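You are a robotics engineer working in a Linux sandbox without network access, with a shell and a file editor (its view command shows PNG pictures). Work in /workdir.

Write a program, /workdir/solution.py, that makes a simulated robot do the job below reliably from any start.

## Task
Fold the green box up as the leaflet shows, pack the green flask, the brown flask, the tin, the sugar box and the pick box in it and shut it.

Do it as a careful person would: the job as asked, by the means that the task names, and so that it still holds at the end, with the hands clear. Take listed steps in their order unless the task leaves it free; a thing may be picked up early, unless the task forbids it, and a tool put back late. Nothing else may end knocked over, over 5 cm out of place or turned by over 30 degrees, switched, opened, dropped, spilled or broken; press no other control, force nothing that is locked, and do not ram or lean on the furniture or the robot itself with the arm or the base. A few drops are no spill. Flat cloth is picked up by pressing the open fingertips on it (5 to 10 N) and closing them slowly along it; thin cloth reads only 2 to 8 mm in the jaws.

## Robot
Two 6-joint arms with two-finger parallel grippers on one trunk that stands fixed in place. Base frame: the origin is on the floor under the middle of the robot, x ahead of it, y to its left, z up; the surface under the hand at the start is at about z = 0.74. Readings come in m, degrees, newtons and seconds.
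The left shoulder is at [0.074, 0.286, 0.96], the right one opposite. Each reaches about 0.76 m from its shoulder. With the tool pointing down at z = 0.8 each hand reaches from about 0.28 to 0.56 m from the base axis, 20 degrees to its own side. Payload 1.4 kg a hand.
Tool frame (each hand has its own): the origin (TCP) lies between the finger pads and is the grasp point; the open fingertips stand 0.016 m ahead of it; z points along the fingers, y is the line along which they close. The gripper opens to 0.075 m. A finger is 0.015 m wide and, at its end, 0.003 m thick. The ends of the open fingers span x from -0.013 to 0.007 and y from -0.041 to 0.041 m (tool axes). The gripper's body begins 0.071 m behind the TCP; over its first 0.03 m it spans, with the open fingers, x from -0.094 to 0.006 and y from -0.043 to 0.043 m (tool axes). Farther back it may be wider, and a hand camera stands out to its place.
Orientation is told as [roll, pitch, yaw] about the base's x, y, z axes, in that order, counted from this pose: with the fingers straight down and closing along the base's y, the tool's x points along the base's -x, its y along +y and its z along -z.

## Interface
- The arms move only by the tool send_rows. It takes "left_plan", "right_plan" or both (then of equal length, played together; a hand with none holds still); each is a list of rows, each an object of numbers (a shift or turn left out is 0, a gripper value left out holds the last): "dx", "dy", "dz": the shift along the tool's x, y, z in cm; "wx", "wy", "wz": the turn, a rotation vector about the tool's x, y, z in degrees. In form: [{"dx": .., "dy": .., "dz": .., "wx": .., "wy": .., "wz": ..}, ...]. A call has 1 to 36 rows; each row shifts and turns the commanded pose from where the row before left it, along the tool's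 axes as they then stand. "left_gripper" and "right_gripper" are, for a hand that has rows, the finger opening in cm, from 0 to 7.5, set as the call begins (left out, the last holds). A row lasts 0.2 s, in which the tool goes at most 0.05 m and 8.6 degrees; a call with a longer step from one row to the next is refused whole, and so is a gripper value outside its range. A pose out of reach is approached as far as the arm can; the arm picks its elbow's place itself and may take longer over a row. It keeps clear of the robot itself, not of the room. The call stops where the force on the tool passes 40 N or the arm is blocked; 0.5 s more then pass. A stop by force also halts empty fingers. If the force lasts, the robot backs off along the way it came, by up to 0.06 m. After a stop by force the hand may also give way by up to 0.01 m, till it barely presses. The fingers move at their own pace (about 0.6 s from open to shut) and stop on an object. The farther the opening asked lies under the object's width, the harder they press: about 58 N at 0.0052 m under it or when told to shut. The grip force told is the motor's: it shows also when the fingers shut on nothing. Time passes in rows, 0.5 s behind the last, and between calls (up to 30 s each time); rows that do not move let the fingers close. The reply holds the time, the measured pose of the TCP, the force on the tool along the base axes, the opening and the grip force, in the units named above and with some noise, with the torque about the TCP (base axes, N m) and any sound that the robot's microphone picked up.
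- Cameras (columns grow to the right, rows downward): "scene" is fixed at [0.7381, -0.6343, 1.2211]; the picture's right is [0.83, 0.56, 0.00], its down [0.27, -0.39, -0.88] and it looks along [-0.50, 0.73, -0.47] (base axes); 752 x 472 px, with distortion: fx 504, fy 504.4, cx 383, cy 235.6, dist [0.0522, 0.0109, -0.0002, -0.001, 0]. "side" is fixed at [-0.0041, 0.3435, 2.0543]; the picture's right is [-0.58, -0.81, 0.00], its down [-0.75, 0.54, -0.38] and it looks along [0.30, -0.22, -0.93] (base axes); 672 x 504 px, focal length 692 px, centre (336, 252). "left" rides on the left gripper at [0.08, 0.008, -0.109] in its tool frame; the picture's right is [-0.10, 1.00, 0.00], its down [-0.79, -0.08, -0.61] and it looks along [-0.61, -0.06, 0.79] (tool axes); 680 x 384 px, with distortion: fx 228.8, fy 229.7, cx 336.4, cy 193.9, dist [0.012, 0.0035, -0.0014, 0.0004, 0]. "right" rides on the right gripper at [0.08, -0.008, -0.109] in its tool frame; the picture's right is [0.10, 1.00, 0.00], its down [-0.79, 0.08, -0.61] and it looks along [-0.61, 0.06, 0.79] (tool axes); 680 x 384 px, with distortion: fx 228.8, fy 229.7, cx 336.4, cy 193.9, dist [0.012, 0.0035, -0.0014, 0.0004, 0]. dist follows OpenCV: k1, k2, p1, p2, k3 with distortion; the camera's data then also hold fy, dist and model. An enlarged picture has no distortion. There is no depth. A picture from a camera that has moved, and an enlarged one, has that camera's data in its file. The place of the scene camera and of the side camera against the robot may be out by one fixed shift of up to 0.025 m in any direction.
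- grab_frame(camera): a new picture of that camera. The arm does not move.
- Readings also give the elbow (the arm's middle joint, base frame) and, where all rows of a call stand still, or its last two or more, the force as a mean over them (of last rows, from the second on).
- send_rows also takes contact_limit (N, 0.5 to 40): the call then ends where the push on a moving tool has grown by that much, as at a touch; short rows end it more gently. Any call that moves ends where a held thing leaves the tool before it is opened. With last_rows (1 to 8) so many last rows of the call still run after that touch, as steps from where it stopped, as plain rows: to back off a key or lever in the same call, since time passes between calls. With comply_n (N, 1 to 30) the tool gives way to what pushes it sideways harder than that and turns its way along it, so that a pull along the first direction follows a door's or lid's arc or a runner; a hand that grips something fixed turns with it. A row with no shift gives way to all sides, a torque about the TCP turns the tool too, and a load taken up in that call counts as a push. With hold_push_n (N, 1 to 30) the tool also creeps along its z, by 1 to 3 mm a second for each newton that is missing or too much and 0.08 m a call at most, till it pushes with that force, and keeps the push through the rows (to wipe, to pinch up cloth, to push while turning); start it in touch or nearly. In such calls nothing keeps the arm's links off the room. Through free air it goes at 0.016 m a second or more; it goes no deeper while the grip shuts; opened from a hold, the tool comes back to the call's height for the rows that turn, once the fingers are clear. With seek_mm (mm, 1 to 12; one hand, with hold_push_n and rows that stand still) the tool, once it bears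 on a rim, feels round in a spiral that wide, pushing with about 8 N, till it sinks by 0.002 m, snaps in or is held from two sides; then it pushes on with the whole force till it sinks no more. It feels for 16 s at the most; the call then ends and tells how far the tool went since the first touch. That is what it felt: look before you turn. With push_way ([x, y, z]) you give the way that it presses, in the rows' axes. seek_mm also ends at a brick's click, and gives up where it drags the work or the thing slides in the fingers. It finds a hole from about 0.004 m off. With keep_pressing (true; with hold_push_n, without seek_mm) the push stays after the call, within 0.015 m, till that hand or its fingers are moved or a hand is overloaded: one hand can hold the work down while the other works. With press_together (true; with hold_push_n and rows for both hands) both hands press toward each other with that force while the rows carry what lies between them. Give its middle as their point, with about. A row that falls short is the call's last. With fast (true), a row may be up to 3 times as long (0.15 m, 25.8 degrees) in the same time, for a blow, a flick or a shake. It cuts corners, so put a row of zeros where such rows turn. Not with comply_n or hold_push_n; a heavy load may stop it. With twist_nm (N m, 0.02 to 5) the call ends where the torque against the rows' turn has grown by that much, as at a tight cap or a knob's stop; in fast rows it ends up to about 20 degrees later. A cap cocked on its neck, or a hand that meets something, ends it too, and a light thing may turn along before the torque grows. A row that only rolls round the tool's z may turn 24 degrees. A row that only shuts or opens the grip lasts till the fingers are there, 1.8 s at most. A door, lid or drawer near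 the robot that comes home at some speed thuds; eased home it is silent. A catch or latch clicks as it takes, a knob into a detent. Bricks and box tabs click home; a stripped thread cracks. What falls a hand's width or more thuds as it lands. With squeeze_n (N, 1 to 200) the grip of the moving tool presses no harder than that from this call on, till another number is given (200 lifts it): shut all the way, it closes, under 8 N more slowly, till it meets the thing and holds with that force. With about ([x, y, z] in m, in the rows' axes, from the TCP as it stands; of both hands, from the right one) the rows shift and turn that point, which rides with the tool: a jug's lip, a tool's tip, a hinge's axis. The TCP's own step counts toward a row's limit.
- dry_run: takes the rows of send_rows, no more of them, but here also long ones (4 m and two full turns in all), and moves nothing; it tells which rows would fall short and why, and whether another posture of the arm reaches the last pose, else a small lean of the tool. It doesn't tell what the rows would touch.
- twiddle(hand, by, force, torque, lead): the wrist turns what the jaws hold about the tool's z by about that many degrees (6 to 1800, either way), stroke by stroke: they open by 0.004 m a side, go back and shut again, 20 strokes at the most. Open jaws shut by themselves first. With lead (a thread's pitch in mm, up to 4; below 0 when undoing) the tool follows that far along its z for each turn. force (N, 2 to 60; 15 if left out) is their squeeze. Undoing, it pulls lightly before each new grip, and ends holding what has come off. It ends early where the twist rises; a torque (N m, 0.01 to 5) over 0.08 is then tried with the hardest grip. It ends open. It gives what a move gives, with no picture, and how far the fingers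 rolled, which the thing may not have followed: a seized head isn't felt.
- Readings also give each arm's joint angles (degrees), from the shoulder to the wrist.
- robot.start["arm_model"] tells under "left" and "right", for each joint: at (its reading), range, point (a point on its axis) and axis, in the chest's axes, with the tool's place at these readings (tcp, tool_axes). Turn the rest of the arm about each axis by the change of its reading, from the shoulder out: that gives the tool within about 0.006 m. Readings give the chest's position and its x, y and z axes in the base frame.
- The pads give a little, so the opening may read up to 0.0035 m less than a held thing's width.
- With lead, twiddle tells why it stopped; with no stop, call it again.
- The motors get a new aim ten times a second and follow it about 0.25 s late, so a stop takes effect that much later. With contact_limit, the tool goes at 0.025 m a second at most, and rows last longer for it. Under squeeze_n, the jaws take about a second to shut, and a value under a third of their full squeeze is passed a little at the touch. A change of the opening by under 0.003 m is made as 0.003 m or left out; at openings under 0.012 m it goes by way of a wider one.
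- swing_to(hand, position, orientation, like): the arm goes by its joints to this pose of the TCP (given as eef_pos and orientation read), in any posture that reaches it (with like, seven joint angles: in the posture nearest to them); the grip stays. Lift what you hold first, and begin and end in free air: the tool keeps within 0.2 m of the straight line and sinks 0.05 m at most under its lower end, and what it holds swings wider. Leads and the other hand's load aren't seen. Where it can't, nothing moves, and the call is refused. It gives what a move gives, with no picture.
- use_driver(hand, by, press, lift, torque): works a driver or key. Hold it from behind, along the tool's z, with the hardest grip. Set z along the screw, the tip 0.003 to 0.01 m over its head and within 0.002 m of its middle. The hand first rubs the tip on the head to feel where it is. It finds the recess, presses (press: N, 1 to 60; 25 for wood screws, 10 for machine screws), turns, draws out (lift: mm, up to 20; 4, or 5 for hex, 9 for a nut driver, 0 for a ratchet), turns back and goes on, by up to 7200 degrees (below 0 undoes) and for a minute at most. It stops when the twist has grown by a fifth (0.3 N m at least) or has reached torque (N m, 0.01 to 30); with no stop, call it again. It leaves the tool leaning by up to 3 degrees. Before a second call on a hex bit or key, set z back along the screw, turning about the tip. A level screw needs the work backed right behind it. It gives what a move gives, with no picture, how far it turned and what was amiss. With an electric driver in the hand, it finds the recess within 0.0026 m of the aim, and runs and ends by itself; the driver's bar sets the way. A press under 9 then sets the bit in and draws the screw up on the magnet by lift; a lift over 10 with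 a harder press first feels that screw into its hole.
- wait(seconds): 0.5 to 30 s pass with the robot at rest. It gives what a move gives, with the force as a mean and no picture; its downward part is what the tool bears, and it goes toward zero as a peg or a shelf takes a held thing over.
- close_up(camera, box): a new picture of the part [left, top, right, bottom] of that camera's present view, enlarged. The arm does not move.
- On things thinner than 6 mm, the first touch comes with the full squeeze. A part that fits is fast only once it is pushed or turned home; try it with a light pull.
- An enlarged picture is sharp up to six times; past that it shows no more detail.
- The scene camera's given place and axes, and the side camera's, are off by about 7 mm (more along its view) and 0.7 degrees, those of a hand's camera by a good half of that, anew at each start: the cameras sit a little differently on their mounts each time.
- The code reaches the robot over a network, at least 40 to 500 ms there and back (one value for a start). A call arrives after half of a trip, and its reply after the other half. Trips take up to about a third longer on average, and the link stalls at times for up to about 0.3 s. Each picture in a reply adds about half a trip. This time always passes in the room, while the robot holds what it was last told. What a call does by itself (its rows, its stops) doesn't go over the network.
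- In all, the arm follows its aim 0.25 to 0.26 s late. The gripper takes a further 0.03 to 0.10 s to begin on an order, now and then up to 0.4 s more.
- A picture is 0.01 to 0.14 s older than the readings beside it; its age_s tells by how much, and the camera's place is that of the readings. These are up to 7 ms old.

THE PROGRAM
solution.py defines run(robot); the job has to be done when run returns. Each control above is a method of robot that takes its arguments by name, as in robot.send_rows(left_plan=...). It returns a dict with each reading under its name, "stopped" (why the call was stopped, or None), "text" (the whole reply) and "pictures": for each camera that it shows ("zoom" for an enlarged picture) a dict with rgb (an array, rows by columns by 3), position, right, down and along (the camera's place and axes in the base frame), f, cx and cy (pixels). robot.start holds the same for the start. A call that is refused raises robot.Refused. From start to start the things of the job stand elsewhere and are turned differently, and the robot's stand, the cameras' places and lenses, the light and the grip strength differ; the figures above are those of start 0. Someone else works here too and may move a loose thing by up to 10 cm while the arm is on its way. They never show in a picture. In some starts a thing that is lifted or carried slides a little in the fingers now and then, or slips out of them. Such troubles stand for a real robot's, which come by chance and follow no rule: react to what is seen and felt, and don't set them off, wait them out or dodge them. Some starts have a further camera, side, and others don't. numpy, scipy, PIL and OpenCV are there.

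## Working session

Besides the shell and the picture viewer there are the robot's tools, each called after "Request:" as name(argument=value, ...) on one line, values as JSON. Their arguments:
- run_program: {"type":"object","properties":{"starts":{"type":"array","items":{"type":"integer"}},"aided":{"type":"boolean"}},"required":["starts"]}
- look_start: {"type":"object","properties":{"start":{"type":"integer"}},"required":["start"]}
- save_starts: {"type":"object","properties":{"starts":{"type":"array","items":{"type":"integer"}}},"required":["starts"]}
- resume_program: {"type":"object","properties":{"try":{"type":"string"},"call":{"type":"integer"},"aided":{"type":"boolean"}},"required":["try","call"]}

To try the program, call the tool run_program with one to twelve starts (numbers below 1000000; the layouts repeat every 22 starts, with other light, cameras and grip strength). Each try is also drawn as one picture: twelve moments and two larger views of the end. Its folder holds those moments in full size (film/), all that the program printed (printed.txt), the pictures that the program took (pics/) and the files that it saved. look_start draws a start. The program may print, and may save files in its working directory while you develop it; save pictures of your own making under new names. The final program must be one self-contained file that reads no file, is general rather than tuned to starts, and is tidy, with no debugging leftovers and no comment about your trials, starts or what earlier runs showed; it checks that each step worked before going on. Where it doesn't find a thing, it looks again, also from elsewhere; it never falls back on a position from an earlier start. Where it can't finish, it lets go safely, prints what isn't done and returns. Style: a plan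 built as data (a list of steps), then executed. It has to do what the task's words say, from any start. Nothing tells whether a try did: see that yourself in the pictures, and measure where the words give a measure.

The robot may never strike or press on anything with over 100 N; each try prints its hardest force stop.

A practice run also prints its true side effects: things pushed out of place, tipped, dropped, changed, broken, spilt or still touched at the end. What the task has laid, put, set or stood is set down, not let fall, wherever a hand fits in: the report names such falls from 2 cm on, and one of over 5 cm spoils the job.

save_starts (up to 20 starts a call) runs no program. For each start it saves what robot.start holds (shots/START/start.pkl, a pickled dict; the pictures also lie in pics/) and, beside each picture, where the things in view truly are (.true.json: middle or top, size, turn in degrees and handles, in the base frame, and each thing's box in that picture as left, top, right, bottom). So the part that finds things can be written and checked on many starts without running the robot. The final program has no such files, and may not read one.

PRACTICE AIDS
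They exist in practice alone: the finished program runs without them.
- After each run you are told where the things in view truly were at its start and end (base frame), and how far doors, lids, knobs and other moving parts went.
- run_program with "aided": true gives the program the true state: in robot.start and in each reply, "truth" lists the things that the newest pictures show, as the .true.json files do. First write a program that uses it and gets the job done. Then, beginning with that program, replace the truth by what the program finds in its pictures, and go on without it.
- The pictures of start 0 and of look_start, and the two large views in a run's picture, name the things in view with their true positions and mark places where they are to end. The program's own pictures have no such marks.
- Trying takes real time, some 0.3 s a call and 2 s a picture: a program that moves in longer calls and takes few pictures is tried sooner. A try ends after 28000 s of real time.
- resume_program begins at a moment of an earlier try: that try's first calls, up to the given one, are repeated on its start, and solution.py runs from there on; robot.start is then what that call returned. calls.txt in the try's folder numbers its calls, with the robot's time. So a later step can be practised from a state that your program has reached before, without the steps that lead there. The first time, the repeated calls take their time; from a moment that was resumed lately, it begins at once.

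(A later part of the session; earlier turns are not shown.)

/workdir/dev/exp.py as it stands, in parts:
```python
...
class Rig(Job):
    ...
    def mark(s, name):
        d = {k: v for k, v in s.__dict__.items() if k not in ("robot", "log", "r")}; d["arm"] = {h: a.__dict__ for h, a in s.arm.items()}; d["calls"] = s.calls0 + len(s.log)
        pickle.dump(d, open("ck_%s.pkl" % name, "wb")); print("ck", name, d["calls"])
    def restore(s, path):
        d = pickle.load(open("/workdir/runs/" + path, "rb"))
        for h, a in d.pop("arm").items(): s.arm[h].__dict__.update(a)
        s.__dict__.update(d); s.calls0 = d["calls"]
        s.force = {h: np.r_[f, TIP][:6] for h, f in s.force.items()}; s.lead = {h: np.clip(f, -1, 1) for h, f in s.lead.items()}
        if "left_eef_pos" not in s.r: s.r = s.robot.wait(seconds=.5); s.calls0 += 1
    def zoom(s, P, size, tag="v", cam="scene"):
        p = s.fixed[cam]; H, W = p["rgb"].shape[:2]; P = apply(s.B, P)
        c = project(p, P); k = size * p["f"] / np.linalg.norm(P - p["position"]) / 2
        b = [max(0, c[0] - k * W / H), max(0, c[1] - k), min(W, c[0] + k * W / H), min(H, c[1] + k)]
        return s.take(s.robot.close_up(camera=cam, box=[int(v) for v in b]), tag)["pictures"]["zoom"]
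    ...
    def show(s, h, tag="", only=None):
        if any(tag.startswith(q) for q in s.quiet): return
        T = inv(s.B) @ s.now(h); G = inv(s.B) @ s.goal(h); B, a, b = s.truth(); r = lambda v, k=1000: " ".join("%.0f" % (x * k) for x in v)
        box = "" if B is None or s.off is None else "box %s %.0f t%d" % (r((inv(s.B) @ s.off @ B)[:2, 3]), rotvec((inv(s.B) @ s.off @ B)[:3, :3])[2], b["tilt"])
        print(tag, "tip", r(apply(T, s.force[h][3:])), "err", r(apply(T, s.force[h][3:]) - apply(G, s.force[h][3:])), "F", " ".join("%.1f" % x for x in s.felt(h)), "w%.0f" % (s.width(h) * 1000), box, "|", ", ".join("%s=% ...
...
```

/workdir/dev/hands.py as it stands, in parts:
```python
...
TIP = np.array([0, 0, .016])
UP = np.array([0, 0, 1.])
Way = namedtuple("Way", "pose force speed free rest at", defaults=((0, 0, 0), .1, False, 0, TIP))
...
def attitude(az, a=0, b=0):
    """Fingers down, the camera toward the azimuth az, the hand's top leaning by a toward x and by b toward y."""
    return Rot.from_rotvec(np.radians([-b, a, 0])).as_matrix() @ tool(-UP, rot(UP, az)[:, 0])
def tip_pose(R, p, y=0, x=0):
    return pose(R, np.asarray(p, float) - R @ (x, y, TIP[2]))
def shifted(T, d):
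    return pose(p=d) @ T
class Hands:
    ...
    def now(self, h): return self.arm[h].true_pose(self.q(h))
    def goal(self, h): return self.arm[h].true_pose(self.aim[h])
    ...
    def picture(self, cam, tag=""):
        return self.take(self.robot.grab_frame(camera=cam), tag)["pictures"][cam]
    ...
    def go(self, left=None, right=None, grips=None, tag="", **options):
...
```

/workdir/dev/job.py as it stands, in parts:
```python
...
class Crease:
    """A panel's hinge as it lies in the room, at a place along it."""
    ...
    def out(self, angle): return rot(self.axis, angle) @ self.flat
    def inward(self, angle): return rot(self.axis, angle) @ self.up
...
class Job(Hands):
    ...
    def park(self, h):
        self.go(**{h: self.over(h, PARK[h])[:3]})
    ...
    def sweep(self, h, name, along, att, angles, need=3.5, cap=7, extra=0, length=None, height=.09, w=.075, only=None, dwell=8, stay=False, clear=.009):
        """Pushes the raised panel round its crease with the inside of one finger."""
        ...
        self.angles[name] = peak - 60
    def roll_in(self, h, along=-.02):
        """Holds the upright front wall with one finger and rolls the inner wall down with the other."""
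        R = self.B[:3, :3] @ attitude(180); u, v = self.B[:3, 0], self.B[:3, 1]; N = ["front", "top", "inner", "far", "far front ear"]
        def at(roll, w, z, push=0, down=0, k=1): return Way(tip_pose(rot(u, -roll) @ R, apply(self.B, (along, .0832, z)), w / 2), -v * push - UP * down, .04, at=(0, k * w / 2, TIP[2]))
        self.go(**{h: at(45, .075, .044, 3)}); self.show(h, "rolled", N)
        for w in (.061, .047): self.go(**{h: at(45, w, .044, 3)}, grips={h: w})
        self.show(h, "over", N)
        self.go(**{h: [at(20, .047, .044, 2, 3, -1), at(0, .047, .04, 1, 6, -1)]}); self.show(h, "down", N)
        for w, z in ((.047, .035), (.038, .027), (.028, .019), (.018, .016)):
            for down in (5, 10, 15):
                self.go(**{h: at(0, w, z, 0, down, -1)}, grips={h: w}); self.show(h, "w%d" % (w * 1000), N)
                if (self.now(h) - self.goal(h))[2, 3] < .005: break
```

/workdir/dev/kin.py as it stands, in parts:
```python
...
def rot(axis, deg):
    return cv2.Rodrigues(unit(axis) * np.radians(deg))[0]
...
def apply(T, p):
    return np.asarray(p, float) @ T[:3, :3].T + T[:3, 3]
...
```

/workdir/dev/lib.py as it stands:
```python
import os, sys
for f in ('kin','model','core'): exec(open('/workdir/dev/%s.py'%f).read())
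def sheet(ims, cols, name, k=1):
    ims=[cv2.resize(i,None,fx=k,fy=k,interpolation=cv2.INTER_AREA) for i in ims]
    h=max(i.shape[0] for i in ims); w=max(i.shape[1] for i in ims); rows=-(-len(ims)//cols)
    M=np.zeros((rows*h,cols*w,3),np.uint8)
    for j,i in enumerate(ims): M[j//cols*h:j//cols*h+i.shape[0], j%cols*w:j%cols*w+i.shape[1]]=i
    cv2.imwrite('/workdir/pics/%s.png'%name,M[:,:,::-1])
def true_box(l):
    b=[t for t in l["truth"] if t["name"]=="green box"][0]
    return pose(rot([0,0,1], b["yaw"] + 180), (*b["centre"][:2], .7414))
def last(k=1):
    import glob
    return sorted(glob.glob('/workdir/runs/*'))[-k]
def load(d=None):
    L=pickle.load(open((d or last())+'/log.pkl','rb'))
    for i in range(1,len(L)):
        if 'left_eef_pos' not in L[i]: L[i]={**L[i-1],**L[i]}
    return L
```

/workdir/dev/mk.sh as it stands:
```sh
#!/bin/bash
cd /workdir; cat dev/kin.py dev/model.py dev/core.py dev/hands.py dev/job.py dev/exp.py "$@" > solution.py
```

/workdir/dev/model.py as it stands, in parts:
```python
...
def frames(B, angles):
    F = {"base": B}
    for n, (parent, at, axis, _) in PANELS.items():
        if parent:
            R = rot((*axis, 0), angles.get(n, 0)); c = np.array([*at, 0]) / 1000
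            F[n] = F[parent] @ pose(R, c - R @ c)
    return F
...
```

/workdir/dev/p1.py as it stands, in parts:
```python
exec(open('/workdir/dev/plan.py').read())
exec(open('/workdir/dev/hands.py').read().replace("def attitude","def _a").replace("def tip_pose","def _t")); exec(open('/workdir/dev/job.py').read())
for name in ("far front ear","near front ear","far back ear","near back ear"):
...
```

Request:
resume_program(try="034_start0", call=140, aided=true)

```text
start 0: the program ran to its end; ended at 367 s after 24 calls; force stops 0; side effects: kit box lid is still touched; picture: runs/037_start0/film.png
truly, at the start (base frame, m): green box middle [0.371, 0.251, 0.741], turned -179.0 degrees; green flask middle [0.387, -0.256, 0.758], turned -86.0 degrees; green box inside top [0.371, 0.249, 0.743], turned -179.0 degrees; brown flask middle [0.311, -0.262, 0.758], turned -86.0 degrees; tin middle [0.519, -0.201, 0.757], turned -86.0 degrees; sugar box middle [0.526, -0.291, 0.758], turned -86.0 degrees; pick box middle [0.456, -0.251, 0.757], turned -86.0 degrees; green box right lid wing middle [0.251, 0.035, 0.741], turned to 0.0 degrees (shut 90.0, open 0.0); green box lid middle [0.373, 0.04, 0.741], turned to 0.0 degrees (shut 90.0, open 0.0); green box right back ear middle [0.239, 0.142, 0.741], turned to 0.0 degrees (shut 90.0, open 0.0); green box back wall middle [0.372, 0.143, 0.741], turned to -0.0 degrees (shut 90.0, open 0.0); green box lid flap middle [0.374, -0.059, 0.741], turned to 0.0 degrees (shut 90.0, open 0.0); kit goods board middle [0.418, -0.254, 0.744], turned -86.0 degrees; green box right side middle [0.238, 0.25, 0.741], turned to 0.0 degrees (shut 90.0, open 0.0); green box left lid wing middle [0.496,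 0.038, 0.741], turned to 0.0 degrees (shut 90.0, open 0.0); green box left back ear middle [0.505, 0.145, 0.741], turned to 0.0 degrees (shut 90.0, open 0.0)
truly, at the end (base frame, m): green box middle [0.406, 0.364, 0.742], turned -179.0 degrees; green flask middle [0.387, -0.256, 0.758], turned -86.0 degrees; green box inside top [0.406, 0.363, 0.743], turned -179.0 degrees; brown flask middle [0.311, -0.262, 0.758], turned -86.0 degrees; tin middle [0.519, -0.201, 0.757], turned -86.0 degrees; sugar box middle [0.526, -0.291, 0.758], turned -86.0 degrees; pick box middle [0.456, -0.251, 0.757], turned -86.0 degrees; green box lid flap middle [0.41, 0.055, 0.742], turned to 0.1 degrees (shut 90.0, open 0.0); green box lid middle [0.409, 0.153, 0.741], turned to 0.0 degrees (shut 90.0, open 0.0); green box right lid wing middle [0.287, 0.148, 0.742], turned to 0.1 degrees (shut 90.0, open 0.0); green box left lid wing middle [0.532, 0.152, 0.742], turned to 0.1 degrees (shut 90.0, open 0.0); green box back wall middle [0.408, 0.256, 0.741], turned to -0.0 degrees (shut 90.0, open 0.0); green box inner wall middle [0.405, 0.455, 0.806], turned to 13.5 degrees (shut 90.0, open 0.0); green box right front ear middle [0.324, 0.446, 0.771], turned to 81.6 degrees (shut 90.0, open 0.0); green box wall top middle [0.405, 0.477, 0.786], turned to 73.4 degrees (shut 90.0, open 0.0); green box right back ear middle [0.326, 0.28, 0.771], turned to 79.5 degrees (shut 90.0, open 0.0)
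truly, parts that move: green box right lid wing turns from 90 (shut) to 0 (open) degrees: 0 at the start, 0 to 0.1 on the way, 0.1 at the end; green box lid turns from 90 (shut) to 0 (open) degrees: 0 at the start, 0 to 0.5 on the way, 0 at the end; green box right back ear turns from 90 (shut) to 0 (open) degrees: 0 at the start, 0 to 79.5 on the way, 79.5 at the end; green box back wall turns from 90 (shut) to 0 (open) degrees: -0 at the start, -0 to -0 on the way, -0 at the end; green box lid flap turns from 90 (shut) to 0 (open) degrees: 0 at the start, 0 to 0.1 on the way, 0.1 at the end; green box right side turns from 90 (shut) to 0 (open) degrees: 0 at the start, 0 to 89.8 on the way, 82.7 at the end; green box left lid wing turns from 90 (shut) to 0 (open) degrees: 0 at the start, 0 to 0.1 on the way, 0.1 at the end; green box left back ear turns from 90 (shut) to 0 (open) degrees: 0 at the start, 0 to 0 on the way, 0 at the end
rolled tip -23 84 44 err -3 1 -0 F 1.3 -2.2 1.4 w75 box 0 0 0 t0 | far front ear=102, front=87, inner=2, top=63
over tip -23 80 48 err -3 -3 4 F 0.7 -2.1 0.7 w47 box 0 0 0 t1 | far front ear=106, front=91, inner=2, top=61
down tip -22 39 59 err -2 3 19 F 0.9 -1.5 -15.7 w47 box 0 0 0 t0 | far front ear=110, front=92, inner=22, top=63
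w47 tip -22 40 55 err -2 4 20 F 0.9 -0.7 -15.1 w47 box 0 0 0 t0 | far front ear=110, front=92, inner=27, top=63
w47 tip -22 40 53 err -2 4 18 F 0.9 -0.6 -19.3 w47 box 0 0 0 t0 | far front ear=110, front=91, inner=29, top=64
w47 tip -22 40 52 err -2 4 17 F 0.9 -0.5 -23.7 w47 box 0 0 0 t0 | far front ear=110, front=91, inner=30, top=64
w38 tip -23 45 50 err -3 -0 23 F 1.0 -0.0 -16.4 w39 box 0 0 0 t0 | far front ear=110, front=91, inner=25, top=72
w38 tip -23 54 47 err -3 9 20 F 1.2 -1.0 -19.9 w38 box 0 0 0 t0 | far front ear=94, front=81, inner=22, top=87
w38 tip -23 54 47 err -3 9 20 F 1.4 -0.7 -24.3 w38 box 0 0 0 t0 | far front ear=94, front=81, inner=22, top=88
w28 tip -23 63 47 err -3 8 28 F 1.2 -0.7 -20.1 w30 box 0 0 0 t0 | far front ear=91, front=82, inner=24, top=87
w28 tip -23 63 47 err -3 8 28 F 1.4 -0.2 -23.9 w30 box 0 0 0 t0 | far front ear=89, front=82, inner=24, top=87
w28 tip -24 63 45 err -4 7 26 F 1.5 0.3 -28.2 w29 box 0 0 0 t0 | far front ear=89, front=82, inner=24, top=87
w18 tip -23 72 48 err -3 7 32 F 1.3 0.2 -23.3 w20 box 0 0 0 t0 | far front ear=89, front=83, inner=27, top=87
w18 tip -23 72 48 err -3 7 32 F 1.4 0.5 -27.3 w20 box 0 0 0 t0 | far front ear=89, front=83, inner=26, top=87
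w18 tip -24 71 47 err -4 6 31 F 1.5 0.9 -31.0 w20 box 0 0 0 t0 | far front ear=89, front=83, inner=26, top=87
squeezed tip -24 72 46 err -4 7 30 F 1.4 0.7 -31.0 w17 box 0 0 0 t0 | front=84, inner=27, top=88
ck squeezed 159
open tip -18 78 102 err 2 4 6 F -0.2 -0.8 -2.6 w30 box 0 0 0 t0 | far front ear=80, front=52, inner=14, near=83, near front ear=82, top=74
 tip -99 100 181 err 1 2 3 F -0.1 -0.5 -2.6 w30 box 0 0 0 t0 | inner=14, near back ear=80, near front ear=82, top=73
ck tray 162
```

```bash
cd /workdir
python3 - <<'E'
s=open('/workdir/dev/job.py').read()
i=s.index("    def roll_in")
s=s[:i]+'''    def raise_front(self, h, along=-.02, w=.046):
        R = self.B[:3, :3] @ attitude(180); c = Crease(frames(self.B, {}), "front", along); N = ["front", "top", "inner", "far", "far front ear", "near", "near front ear"]
        def at(a, need=3.5): return Way(tip_pose(R, c.at + c.out(a) * .055 + c.flat * .001 - UP * .013, w / 2), c.inward(a) * need - c.out(a) * np.interp(a, (45, 80), (3.5, 0)), .04, at=(0, w / 2, TIP[2]))
        self.go(**{h: at(45)}, grips={h: w}); self.show(h, "narrow", N)
        self.go(**{h: [at(a) for a in (55, 65, 75)]}); self.show(h, "75", N)
        self.go(**{h: [at(a) for a in (83, 90)]}); self.show(h, "90", N)
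    def roll_in(self, h, along=-.02):
        """Holds the upright front wall with one finger and rolls the inner wall down with the other."""
        R = self.B[:3, :3] @ attitude(180); u, v = self.B[:3, 0], self.B[:3, 1]; N = ["front", "top", "inner", "far", "far front ear", "near", "near front ear"]
        def at(roll, w, z, push=0, down=0, k=1): return Way(tip_pose(rot(u, -roll) @ R, apply(self.B, (along, .0832, z)), w / 2), -v * push - UP * down, .04, at=(0, k * w / 2, TIP[2]))
        self.go(**{h: at(0, .075, .042, 2.5)}, grips={h: .075}); self.show(h, "wide", N)
        self.go(**{h: at(55, .075, .042, 2.5)}); self.show(h, "rolled", N)
        for w in (.061, .047): self.go(**{h: at(55, w, .042, 2.5)}, grips={h: w})
        self.show(h, "over", N)
        self.go(**{h: [at(20, .047, .042, 2, 3, -1), at(0, .047, .04, 1, 6, -1)]}); self.show(h, "down", N)
        for w, z in ((.047, .035), (.038, .027), (.028, .019), (.018, .016)):
            for down in (5, 11):
                self.go(**{h: at(0, w, z, 0, down, -1)}, grips={h: w}); self.show(h, "w%d" % (w * 1000), N)
                if (self.now(h) - self.goal(h))[2, 3] < .007: break
'''
open('/workdir/dev/job.py','w').write(s)
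E
cat > dev/e4.py <<'E'
@guarded
def run(g):
    g.restore("034_start0/ck_front0.pkl")
    N = ["front", "top", "inner"]
    g.sweep("left", "front", -.02, (180, 0, 0), (45,), length=.056, height=.03, only=N, stay=True, clear=.015)
    g.raise_front("left"); g.picture("left", "v")
    g.roll_in("left"); g.picture("left", "v")
    g.go(grips={"left": 0}, squeeze_n=30); g.show("left", "squeezed", N); g.mark("squeezed")
    g.go([Way(None), Way(shifted(g.goal("left"), .08 * UP))], grips={"left": .03}, squeeze_n=200); g.show("left", "open"); g.park("left"); g.picture("side"); g.show("left"); g.mark("tray"); g.zoom((0, .08, .03), .2); g.picture("left", "v")
E
bash dev/mk.sh dev/e4.py; python3 dev/mock.py runs/034_start0
```

```text
mock calls 8 rows 29 cpu 0 | last: ["FAILED Trouble('the left hand does not reach so far [-37.  67.  57.  95.  48. -57.]') [('run', 579), ('roll_in', 526), ('go', 366)]"]
```

Request:
resume_program(try="034_start0", call=134, aided=true)

```text
start 0: the program ran to its end; ended at 340 s after 8 calls; force stops 0; side effects: kit box front is still touched; kit box lid is still touched; picture: runs/038_start0/film.png
truly, at the start (base frame, m): green box middle [0.371, 0.251, 0.741], turned -179.0 degrees; green flask middle [0.387, -0.256, 0.758], turned -86.0 degrees; green box inside top [0.371, 0.249, 0.743], turned -179.0 degrees; brown flask middle [0.311, -0.262, 0.758], turned -86.0 degrees; tin middle [0.519, -0.201, 0.757], turned -86.0 degrees; sugar box middle [0.526, -0.291, 0.758], turned -86.0 degrees; pick box middle [0.456, -0.251, 0.757], turned -86.0 degrees; green box right lid wing middle [0.251, 0.035, 0.741], turned to 0.0 degrees (shut 90.0, open 0.0); green box lid middle [0.373, 0.04, 0.741],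 turned to 0.0 degrees (shut 90.0, open 0.0); green box right back ear middle [0.239, 0.142, 0.741], turned to 0.0 degrees (shut 90.0, open 0.0); green box back wall middle [0.372, 0.143, 0.741], turned to -0.0 degrees (shut 90.0, open 0.0); green box lid flap middle [0.374, -0.059, 0.741], turned to 0.0 degrees (shut 90.0, open 0.0); kit goods board middle [0.418, -0.254, 0.744], turned -86.0 degrees; green box right side middle [0.238, 0.25, 0.741], turned to 0.0 degrees (shut 90.0, open 0.0); green box left lid wing middle [0.496, 0.038, 0.741], turned to 0.0 degrees (shut 90.0, open 0.0); green box left back ear middle [0.505, 0.145, 0.741], turned to 0.0 degrees (shut 90.0, open 0.0)
truly, at the end (base frame, m): green box middle [0.406, 0.364, 0.743], turned -179.0 degrees; green flask middle [0.387, -0.256, 0.758], turned -86.0 degrees; green box inside top [0.406, 0.363, 0.744], turned -179.0 degrees; brown flask middle [0.311, -0.262, 0.758], turned -86.0 degrees; tin middle [0.519, -0.201, 0.757], turned -86.0 degrees; sugar box middle [0.526, -0.291, 0.758], turned -86.0 degrees; pick box middle [0.456, -0.251, 0.757], turned -86.0 degrees; green box inner wall middle [0.405, 0.422, 0.816], turned to 1.4 degrees (shut 90.0, open 0.0); green box wall top middle [0.405, 0.447, 0.799], turned to 58.8 degrees (shut 90.0, open 0.0); green box front wall middle [0.405, 0.448, 0.771], turned to 85.2 degrees (shut 90.0, open 0.0); green box lid flap middle [0.41, 0.055, 0.742], turned to 0.1 degrees (shut 90.0, open 0.0); green box lid middle [0.409, 0.153, 0.741], turned to -0.0 degrees (shut 90.0, open 0.0); green box right front ear middle [0.322, 0.439, 0.776], turned to 93.7 degrees (shut 90.0, open 0.0); green box right side middle [0.295, 0.362, 0.769], turned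 to 79.5 degrees (shut 90.0, open 0.0); green box right lid wing middle [0.287, 0.148, 0.742], turned to 0.1 degrees (shut 90.0, open 0.0); green box left front ear middle [0.489, 0.44, 0.777], turned to 95.9 degrees (shut 90.0, open 0.0)
truly, parts that move: green box right lid wing turns from 90 (shut) to 0 (open) degrees: 0 at the start, 0 to 0.1 on the way, 0.1 at the end; green box lid turns from 90 (shut) to 0 (open) degrees: 0 at the start, 0 to 0 on the way, -0 at the end; green box right back ear turns from 90 (shut) to 0 (open) degrees: 0 at the start, 0 to 79.5 on the way, 79.5 at the end; green box back wall turns from 90 (shut) to 0 (open) degrees: -0 at the start, -0 to -0 on the way, -0 at the end; green box lid flap turns from 90 (shut) to 0 (open) degrees: 0 at the start, 0 to 0.1 on the way, 0.1 at the end; green box right side turns from 90 (shut) to 0 (open) degrees: 0 at the start, 0 to 82.4 on the way, 79.5 at the end; green box left lid wing turns from 90 (shut) to 0 (open) degrees: 0 at the start, 0 to 0.1 on the way, 0.1 at the end; green box left back ear turns from 90 (shut) to 0 (open) degrees: 0 at the start, 0 to 0 on the way, 0 at the end
sweep 45 tip -25 121 27 err -5 -1 1 F 0.6 -4.3 -0.9 w75 box 0 0 0 t2 | front=38, inner=3, top=73
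narrow tip -26 118 29 err -6 -4 3 F 0.7 -4.1 -1.1 w46 box 0 0 0 t1 | far front ear=80, front=46, inner=3, near=82, near front ear=81, top=73
75 tip -25 98 45 err -5 1 5 F 0.9 -3.5 -2.4 w46 box 0 0 0 t2 | far front ear=84, front=69, inner=3, near=80, near front ear=85, top=70
90 tip -24 86 47 err -4 3 5 F 0.8 -3.9 -2.0 w46 box 0 0 0 t2 | far front ear=93, front=84, inner=1, near=80, near front ear=91, top=57
wide tip -24 86 45 err -4 2 3 F 0.5 -3.0 0.0 w75 box 0 0 0 t1 | far front ear=96, front=85, inner=1, near=80, near front ear=94, top=59
FAILED Trouble('the left hand does not reach so far [-37.  67.  57.  95.  48. -57.]') [('run', 579), ('roll_in', 526), ('go', 366)]
```

```bash
cd /workdir && wc -l dev/*.py && cat dev/mk.sh
```

```text
  114 dev/core.py
    7 dev/e1.py
   24 dev/e2.py
   17 dev/e3.py
    9 dev/e4.py
   14 dev/e5.py
    8 dev/e6.py
   39 dev/exp.py
  115 dev/hands.py
  112 dev/job.py
   74 dev/kin.py
   19 dev/lib.py
   44 dev/mock.py
  118 dev/model.py
   14 dev/p1.py
   60 dev/plan.py
    8 dev/v.py
  796 total
#!/bin/bash
cd /workdir; cat dev/kin.py dev/model.py dev/core.py dev/hands.py dev/job.py dev/exp.py "$@" > solution.py
```

```bash
cd /workdir && cat dev/hands.py
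```

```text
import re
from collections import namedtuple
TIP = np.array([0, 0, .016])
UP = np.array([0, 0, 1.])
Way = namedtuple("Way", "pose force speed free rest at", defaults=((0, 0, 0), .1, False, 0, TIP))
class Trouble(Exception):
    pass
def attitude(az, a=0, b=0):
    """Fingers down, the camera toward the azimuth az, the hand's top leaning by a toward x and by b toward y."""
    return Rot.from_rotvec(np.radians([-b, a, 0])).as_matrix() @ tool(-UP, rot(UP, az)[:, 0])
def tip_pose(R, p, y=0, x=0):
    return pose(R, np.asarray(p, float) - R @ (x, y, TIP[2]))
def shifted(T, d):
    return pose(p=d) @ T
class Hands:
    """Moves the hands along true poses, making up for the joints' friction and give."""
    def __init__(self, robot):
        self.robot = robot; self.r = robot.start; self.log = []
        self.arm = {h: Arm(h) for h in HANDS}
        self.cmd, self.aim, self.lead, self.force = {}, {}, {}, {}
        for h in HANDS: self.resync(h)
    def resync(self, h):
        self.cmd[h] = read_pose(self.r, h); self.aim[h] = self.q(h); self.lead[h] = np.zeros(6); self.force[h] = np.r_[0, 0, 0, TIP]
    def q(self, h): return ik(h, read_pose(self.r, h))[0]
    def now(self, h): return self.arm[h].true_pose(self.q(h))
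    def goal(self, h): return self.arm[h].true_pose(self.aim[h])
    def camera(self, h): return self.now(h) @ self.arm[h].mount()
    def width(self, h): return self.r[h + "_gripper_width"]
    def felt(self, h):
        """The force that the fingers exert, as the give of the joints tells it."""
        q = self.q(h); T, P, A = fk(h, q, True); trail, sag = friction(h, q, self.force[h]); w = 1 / np.radians(trail)
        give = np.radians(ik(h, self.cmd[h])[0] - q - self.lead[h] * trail + sag)
        return np.linalg.lstsq(np.cross(A, apply(T, self.force[h][3:]) - P) * (w / STIFFNESS)[:, None], give * w, rcond=None)[0]
    def take(self, r, tag=""):
        if "left_eef_pos" in r: self.r = r
        self.log.append({**self.r, **r, "tag": tag, "pictures": dict(r["pictures"]), "T": {h: self.now(h) for h in HANDS}, "goal": {h: self.goal(h) for h in HANDS}, "aim": dict(self.aim), "lead": dict(self.lead), "cmd": dict(self.cmd), "force": dict(self.force), "mount": {h: self.arm[h].mount() for h in HANDS}, "B": getattr(self, "B", None), "angles": dict(getattr(self, "angles", {}))})
        return r
    def picture(self, cam, tag=""):
        return self.take(self.robot.grab_frame(camera=cam), tag)["pictures"][cam]
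    def track(self, h, ways):
        """Per row, the joints' aim and the force to exert."""
        rows = [(self.aim[h], self.force[h])]; last = self.goal(h)
        for w in [ways] if isinstance(ways, Way) else ways:
            to = last if w.pose is None else w.pose; q0, f0 = rows[-1]
            if w.free:
                q1, margin = self.arm[h].joints_for(to)
                n = int(np.abs((q1 - q0) / [4, 4, 5, 6, 6, 8]).max()) + 1
                part = [(q, margin) for q in np.linspace(q0, q1, n + 1)[1:]]
            else:
                D = inv(last) @ to
                n = int(max(np.linalg.norm(D[:3, 3]) / w.speed, np.linalg.norm(rotvec(D[:3, :3])) / 35) / .2) + 1
                part = [self.arm[h].joints_for(blend(last, to, (k + 1) / n)) for k in range(n)]
            if min(m for _, m in part) < -3: raise Trouble("the %s hand does not reach so far %s" % (h, np.round(min(part, key=lambda p: p[1])[0])))
            rows += [(q, f0 + (np.r_[w.force, w.at] - f0) * (k + 1) / n) for k, (q, _) in enumerate(part)]
            rows += rows[-1:] * w.rest; last = to
        return rows[1:]
    def go(self, left=None, right=None, grips=None, tag="", **options):
        grips = grips or {}
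        ways = {h: w for h, w in (("left", left), ("right", right)) if w is not None}
        tracks = {h: self.track(h, w) for h, w in ways.items()}
        for h in grips: tracks.setdefault(h, [(self.aim[h], self.force[h])])
        aims = {h: [] for h in tracks}; count = max(map(len, tracks.values()))
        for h, rows in tracks.items():
            rows = rows + rows[-1:] * (count - len(rows))
            for (q, force), (after, _) in zip(rows, rows[1:] + rows[-1:]):
                self.lead[h] = np.clip(self.lead[h] + 6 * (q - self.aim[h]), -1, 1)
                self.aim[h], self.force[h] = q, force
                aims[h].append(self.command(h, (after - q) / .2))
        return self.send(aims, grips, tag, **options)
    def command(self, h, rate=0):
        trail, sag = friction(h, self.aim[h], self.force[h])
        q = self.aim[h] + self.lead[h] * trail - sag + strain(h, self.aim[h], self.force[h]) + LATER * rate
        return fk(h, np.clip(q, LIM[:, 0] + .3, LIM[:, 1] - .3))
    def send(self, aims, grips, tag, **options):
        fine = {h: [] for h in aims}; last = dict(self.cmd)
        for row in zip(*aims.values()):
            steps = [inv(last[h]) @ T for h, T in zip(aims, row)]
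            n = int(max(max(np.linalg.norm(D[:3, 3]) / .048, np.linalg.norm(rotvec(D[:3, :3])) / 8.4) for D in steps)) + 1
            for h, T in zip(aims, row):
                fine[h] += [blend(last[h], T, (k + 1) / n) for k in range(n)]; last[h] = T
        for first in range(0, len(fine[h]), 36):
            args = {h + "_gripper": float(np.clip(w * 100, 0, 7.5)) for h, w in grips.items()}
            for h in fine:
                args[h + "_plan"] = []
                for T in fine[h][first:first + 36]:
                    D = inv(self.cmd[h]) @ T; self.cmd[h] = T
                    args[h + "_plan"].append(dict(zip(("dx", "dy", "dz", "wx", "wy", "wz"), map(float, [*D[:3, 3] * 100, *rotvec(D[:3, :3])]))))
            r = self.take(self.robot.send_rows(**args, **options), tag)
            why = r["stopped"] or next((line for line in r["text"].splitlines() if "out of reach" in line), None)
            if why and "left the tool" in why:
                done = first + int(re.search(r"row (\d+)", why).group(1)) - 1
                for h in fine: self.cmd[h] = read_pose(r, h)
                return self.send({h: fine[h][done:] for h in fine}, grips, tag, **options)
            if why:
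                for h in fine: self.resync(h)
                raise Trouble(why)
        return r
    def settle(self, h, tol=.0025, rounds=2):
        """Works off what the friction has left of the way."""
        for _ in range(rounds):
            if np.linalg.norm(self.now(h)[:3, 3] - self.goal(h)[:3, 3]) < tol: return
            e = self.aim[h] - self.q(h); lead = self.lead[h] + e / friction(h, self.aim[h], self.force[h])[0]
            self.lead[h] = np.where(np.abs(e) < .1, self.lead[h], np.where(e * self.lead[h] > 0, lead, np.sign(e) * .75))
            self.send({h: [self.command(h)] * 2}, {}, "settle")
    def eased(self, h, T):
        """T, leaning about the fingertips toward the shoulder as far as the arm needs."""
        tip = apply(T, TIP); axis = np.cross(tip - self.arm[h].foot[:3, 3], UP)
        for lean in range(0, 60, 2):
            E = tip_pose(rot(axis, lean) @ T[:3, :3], tip); q = self.arm[h].joints_for(E)[0]
            if q[2] > 38: break
        return E
    def over(self, h, T, height=.09):
        """The ways up from where the hand is, across at that height over the table and down to T."""
        def high(T): return self.eased(h, shifted(T, UP * max(0, TABLE + height - apply(T, TIP)[2])))
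        return [Way(None), Way(high(self.goal(h))), Way(high(T), free=True), Way(T, speed=.08)]
```

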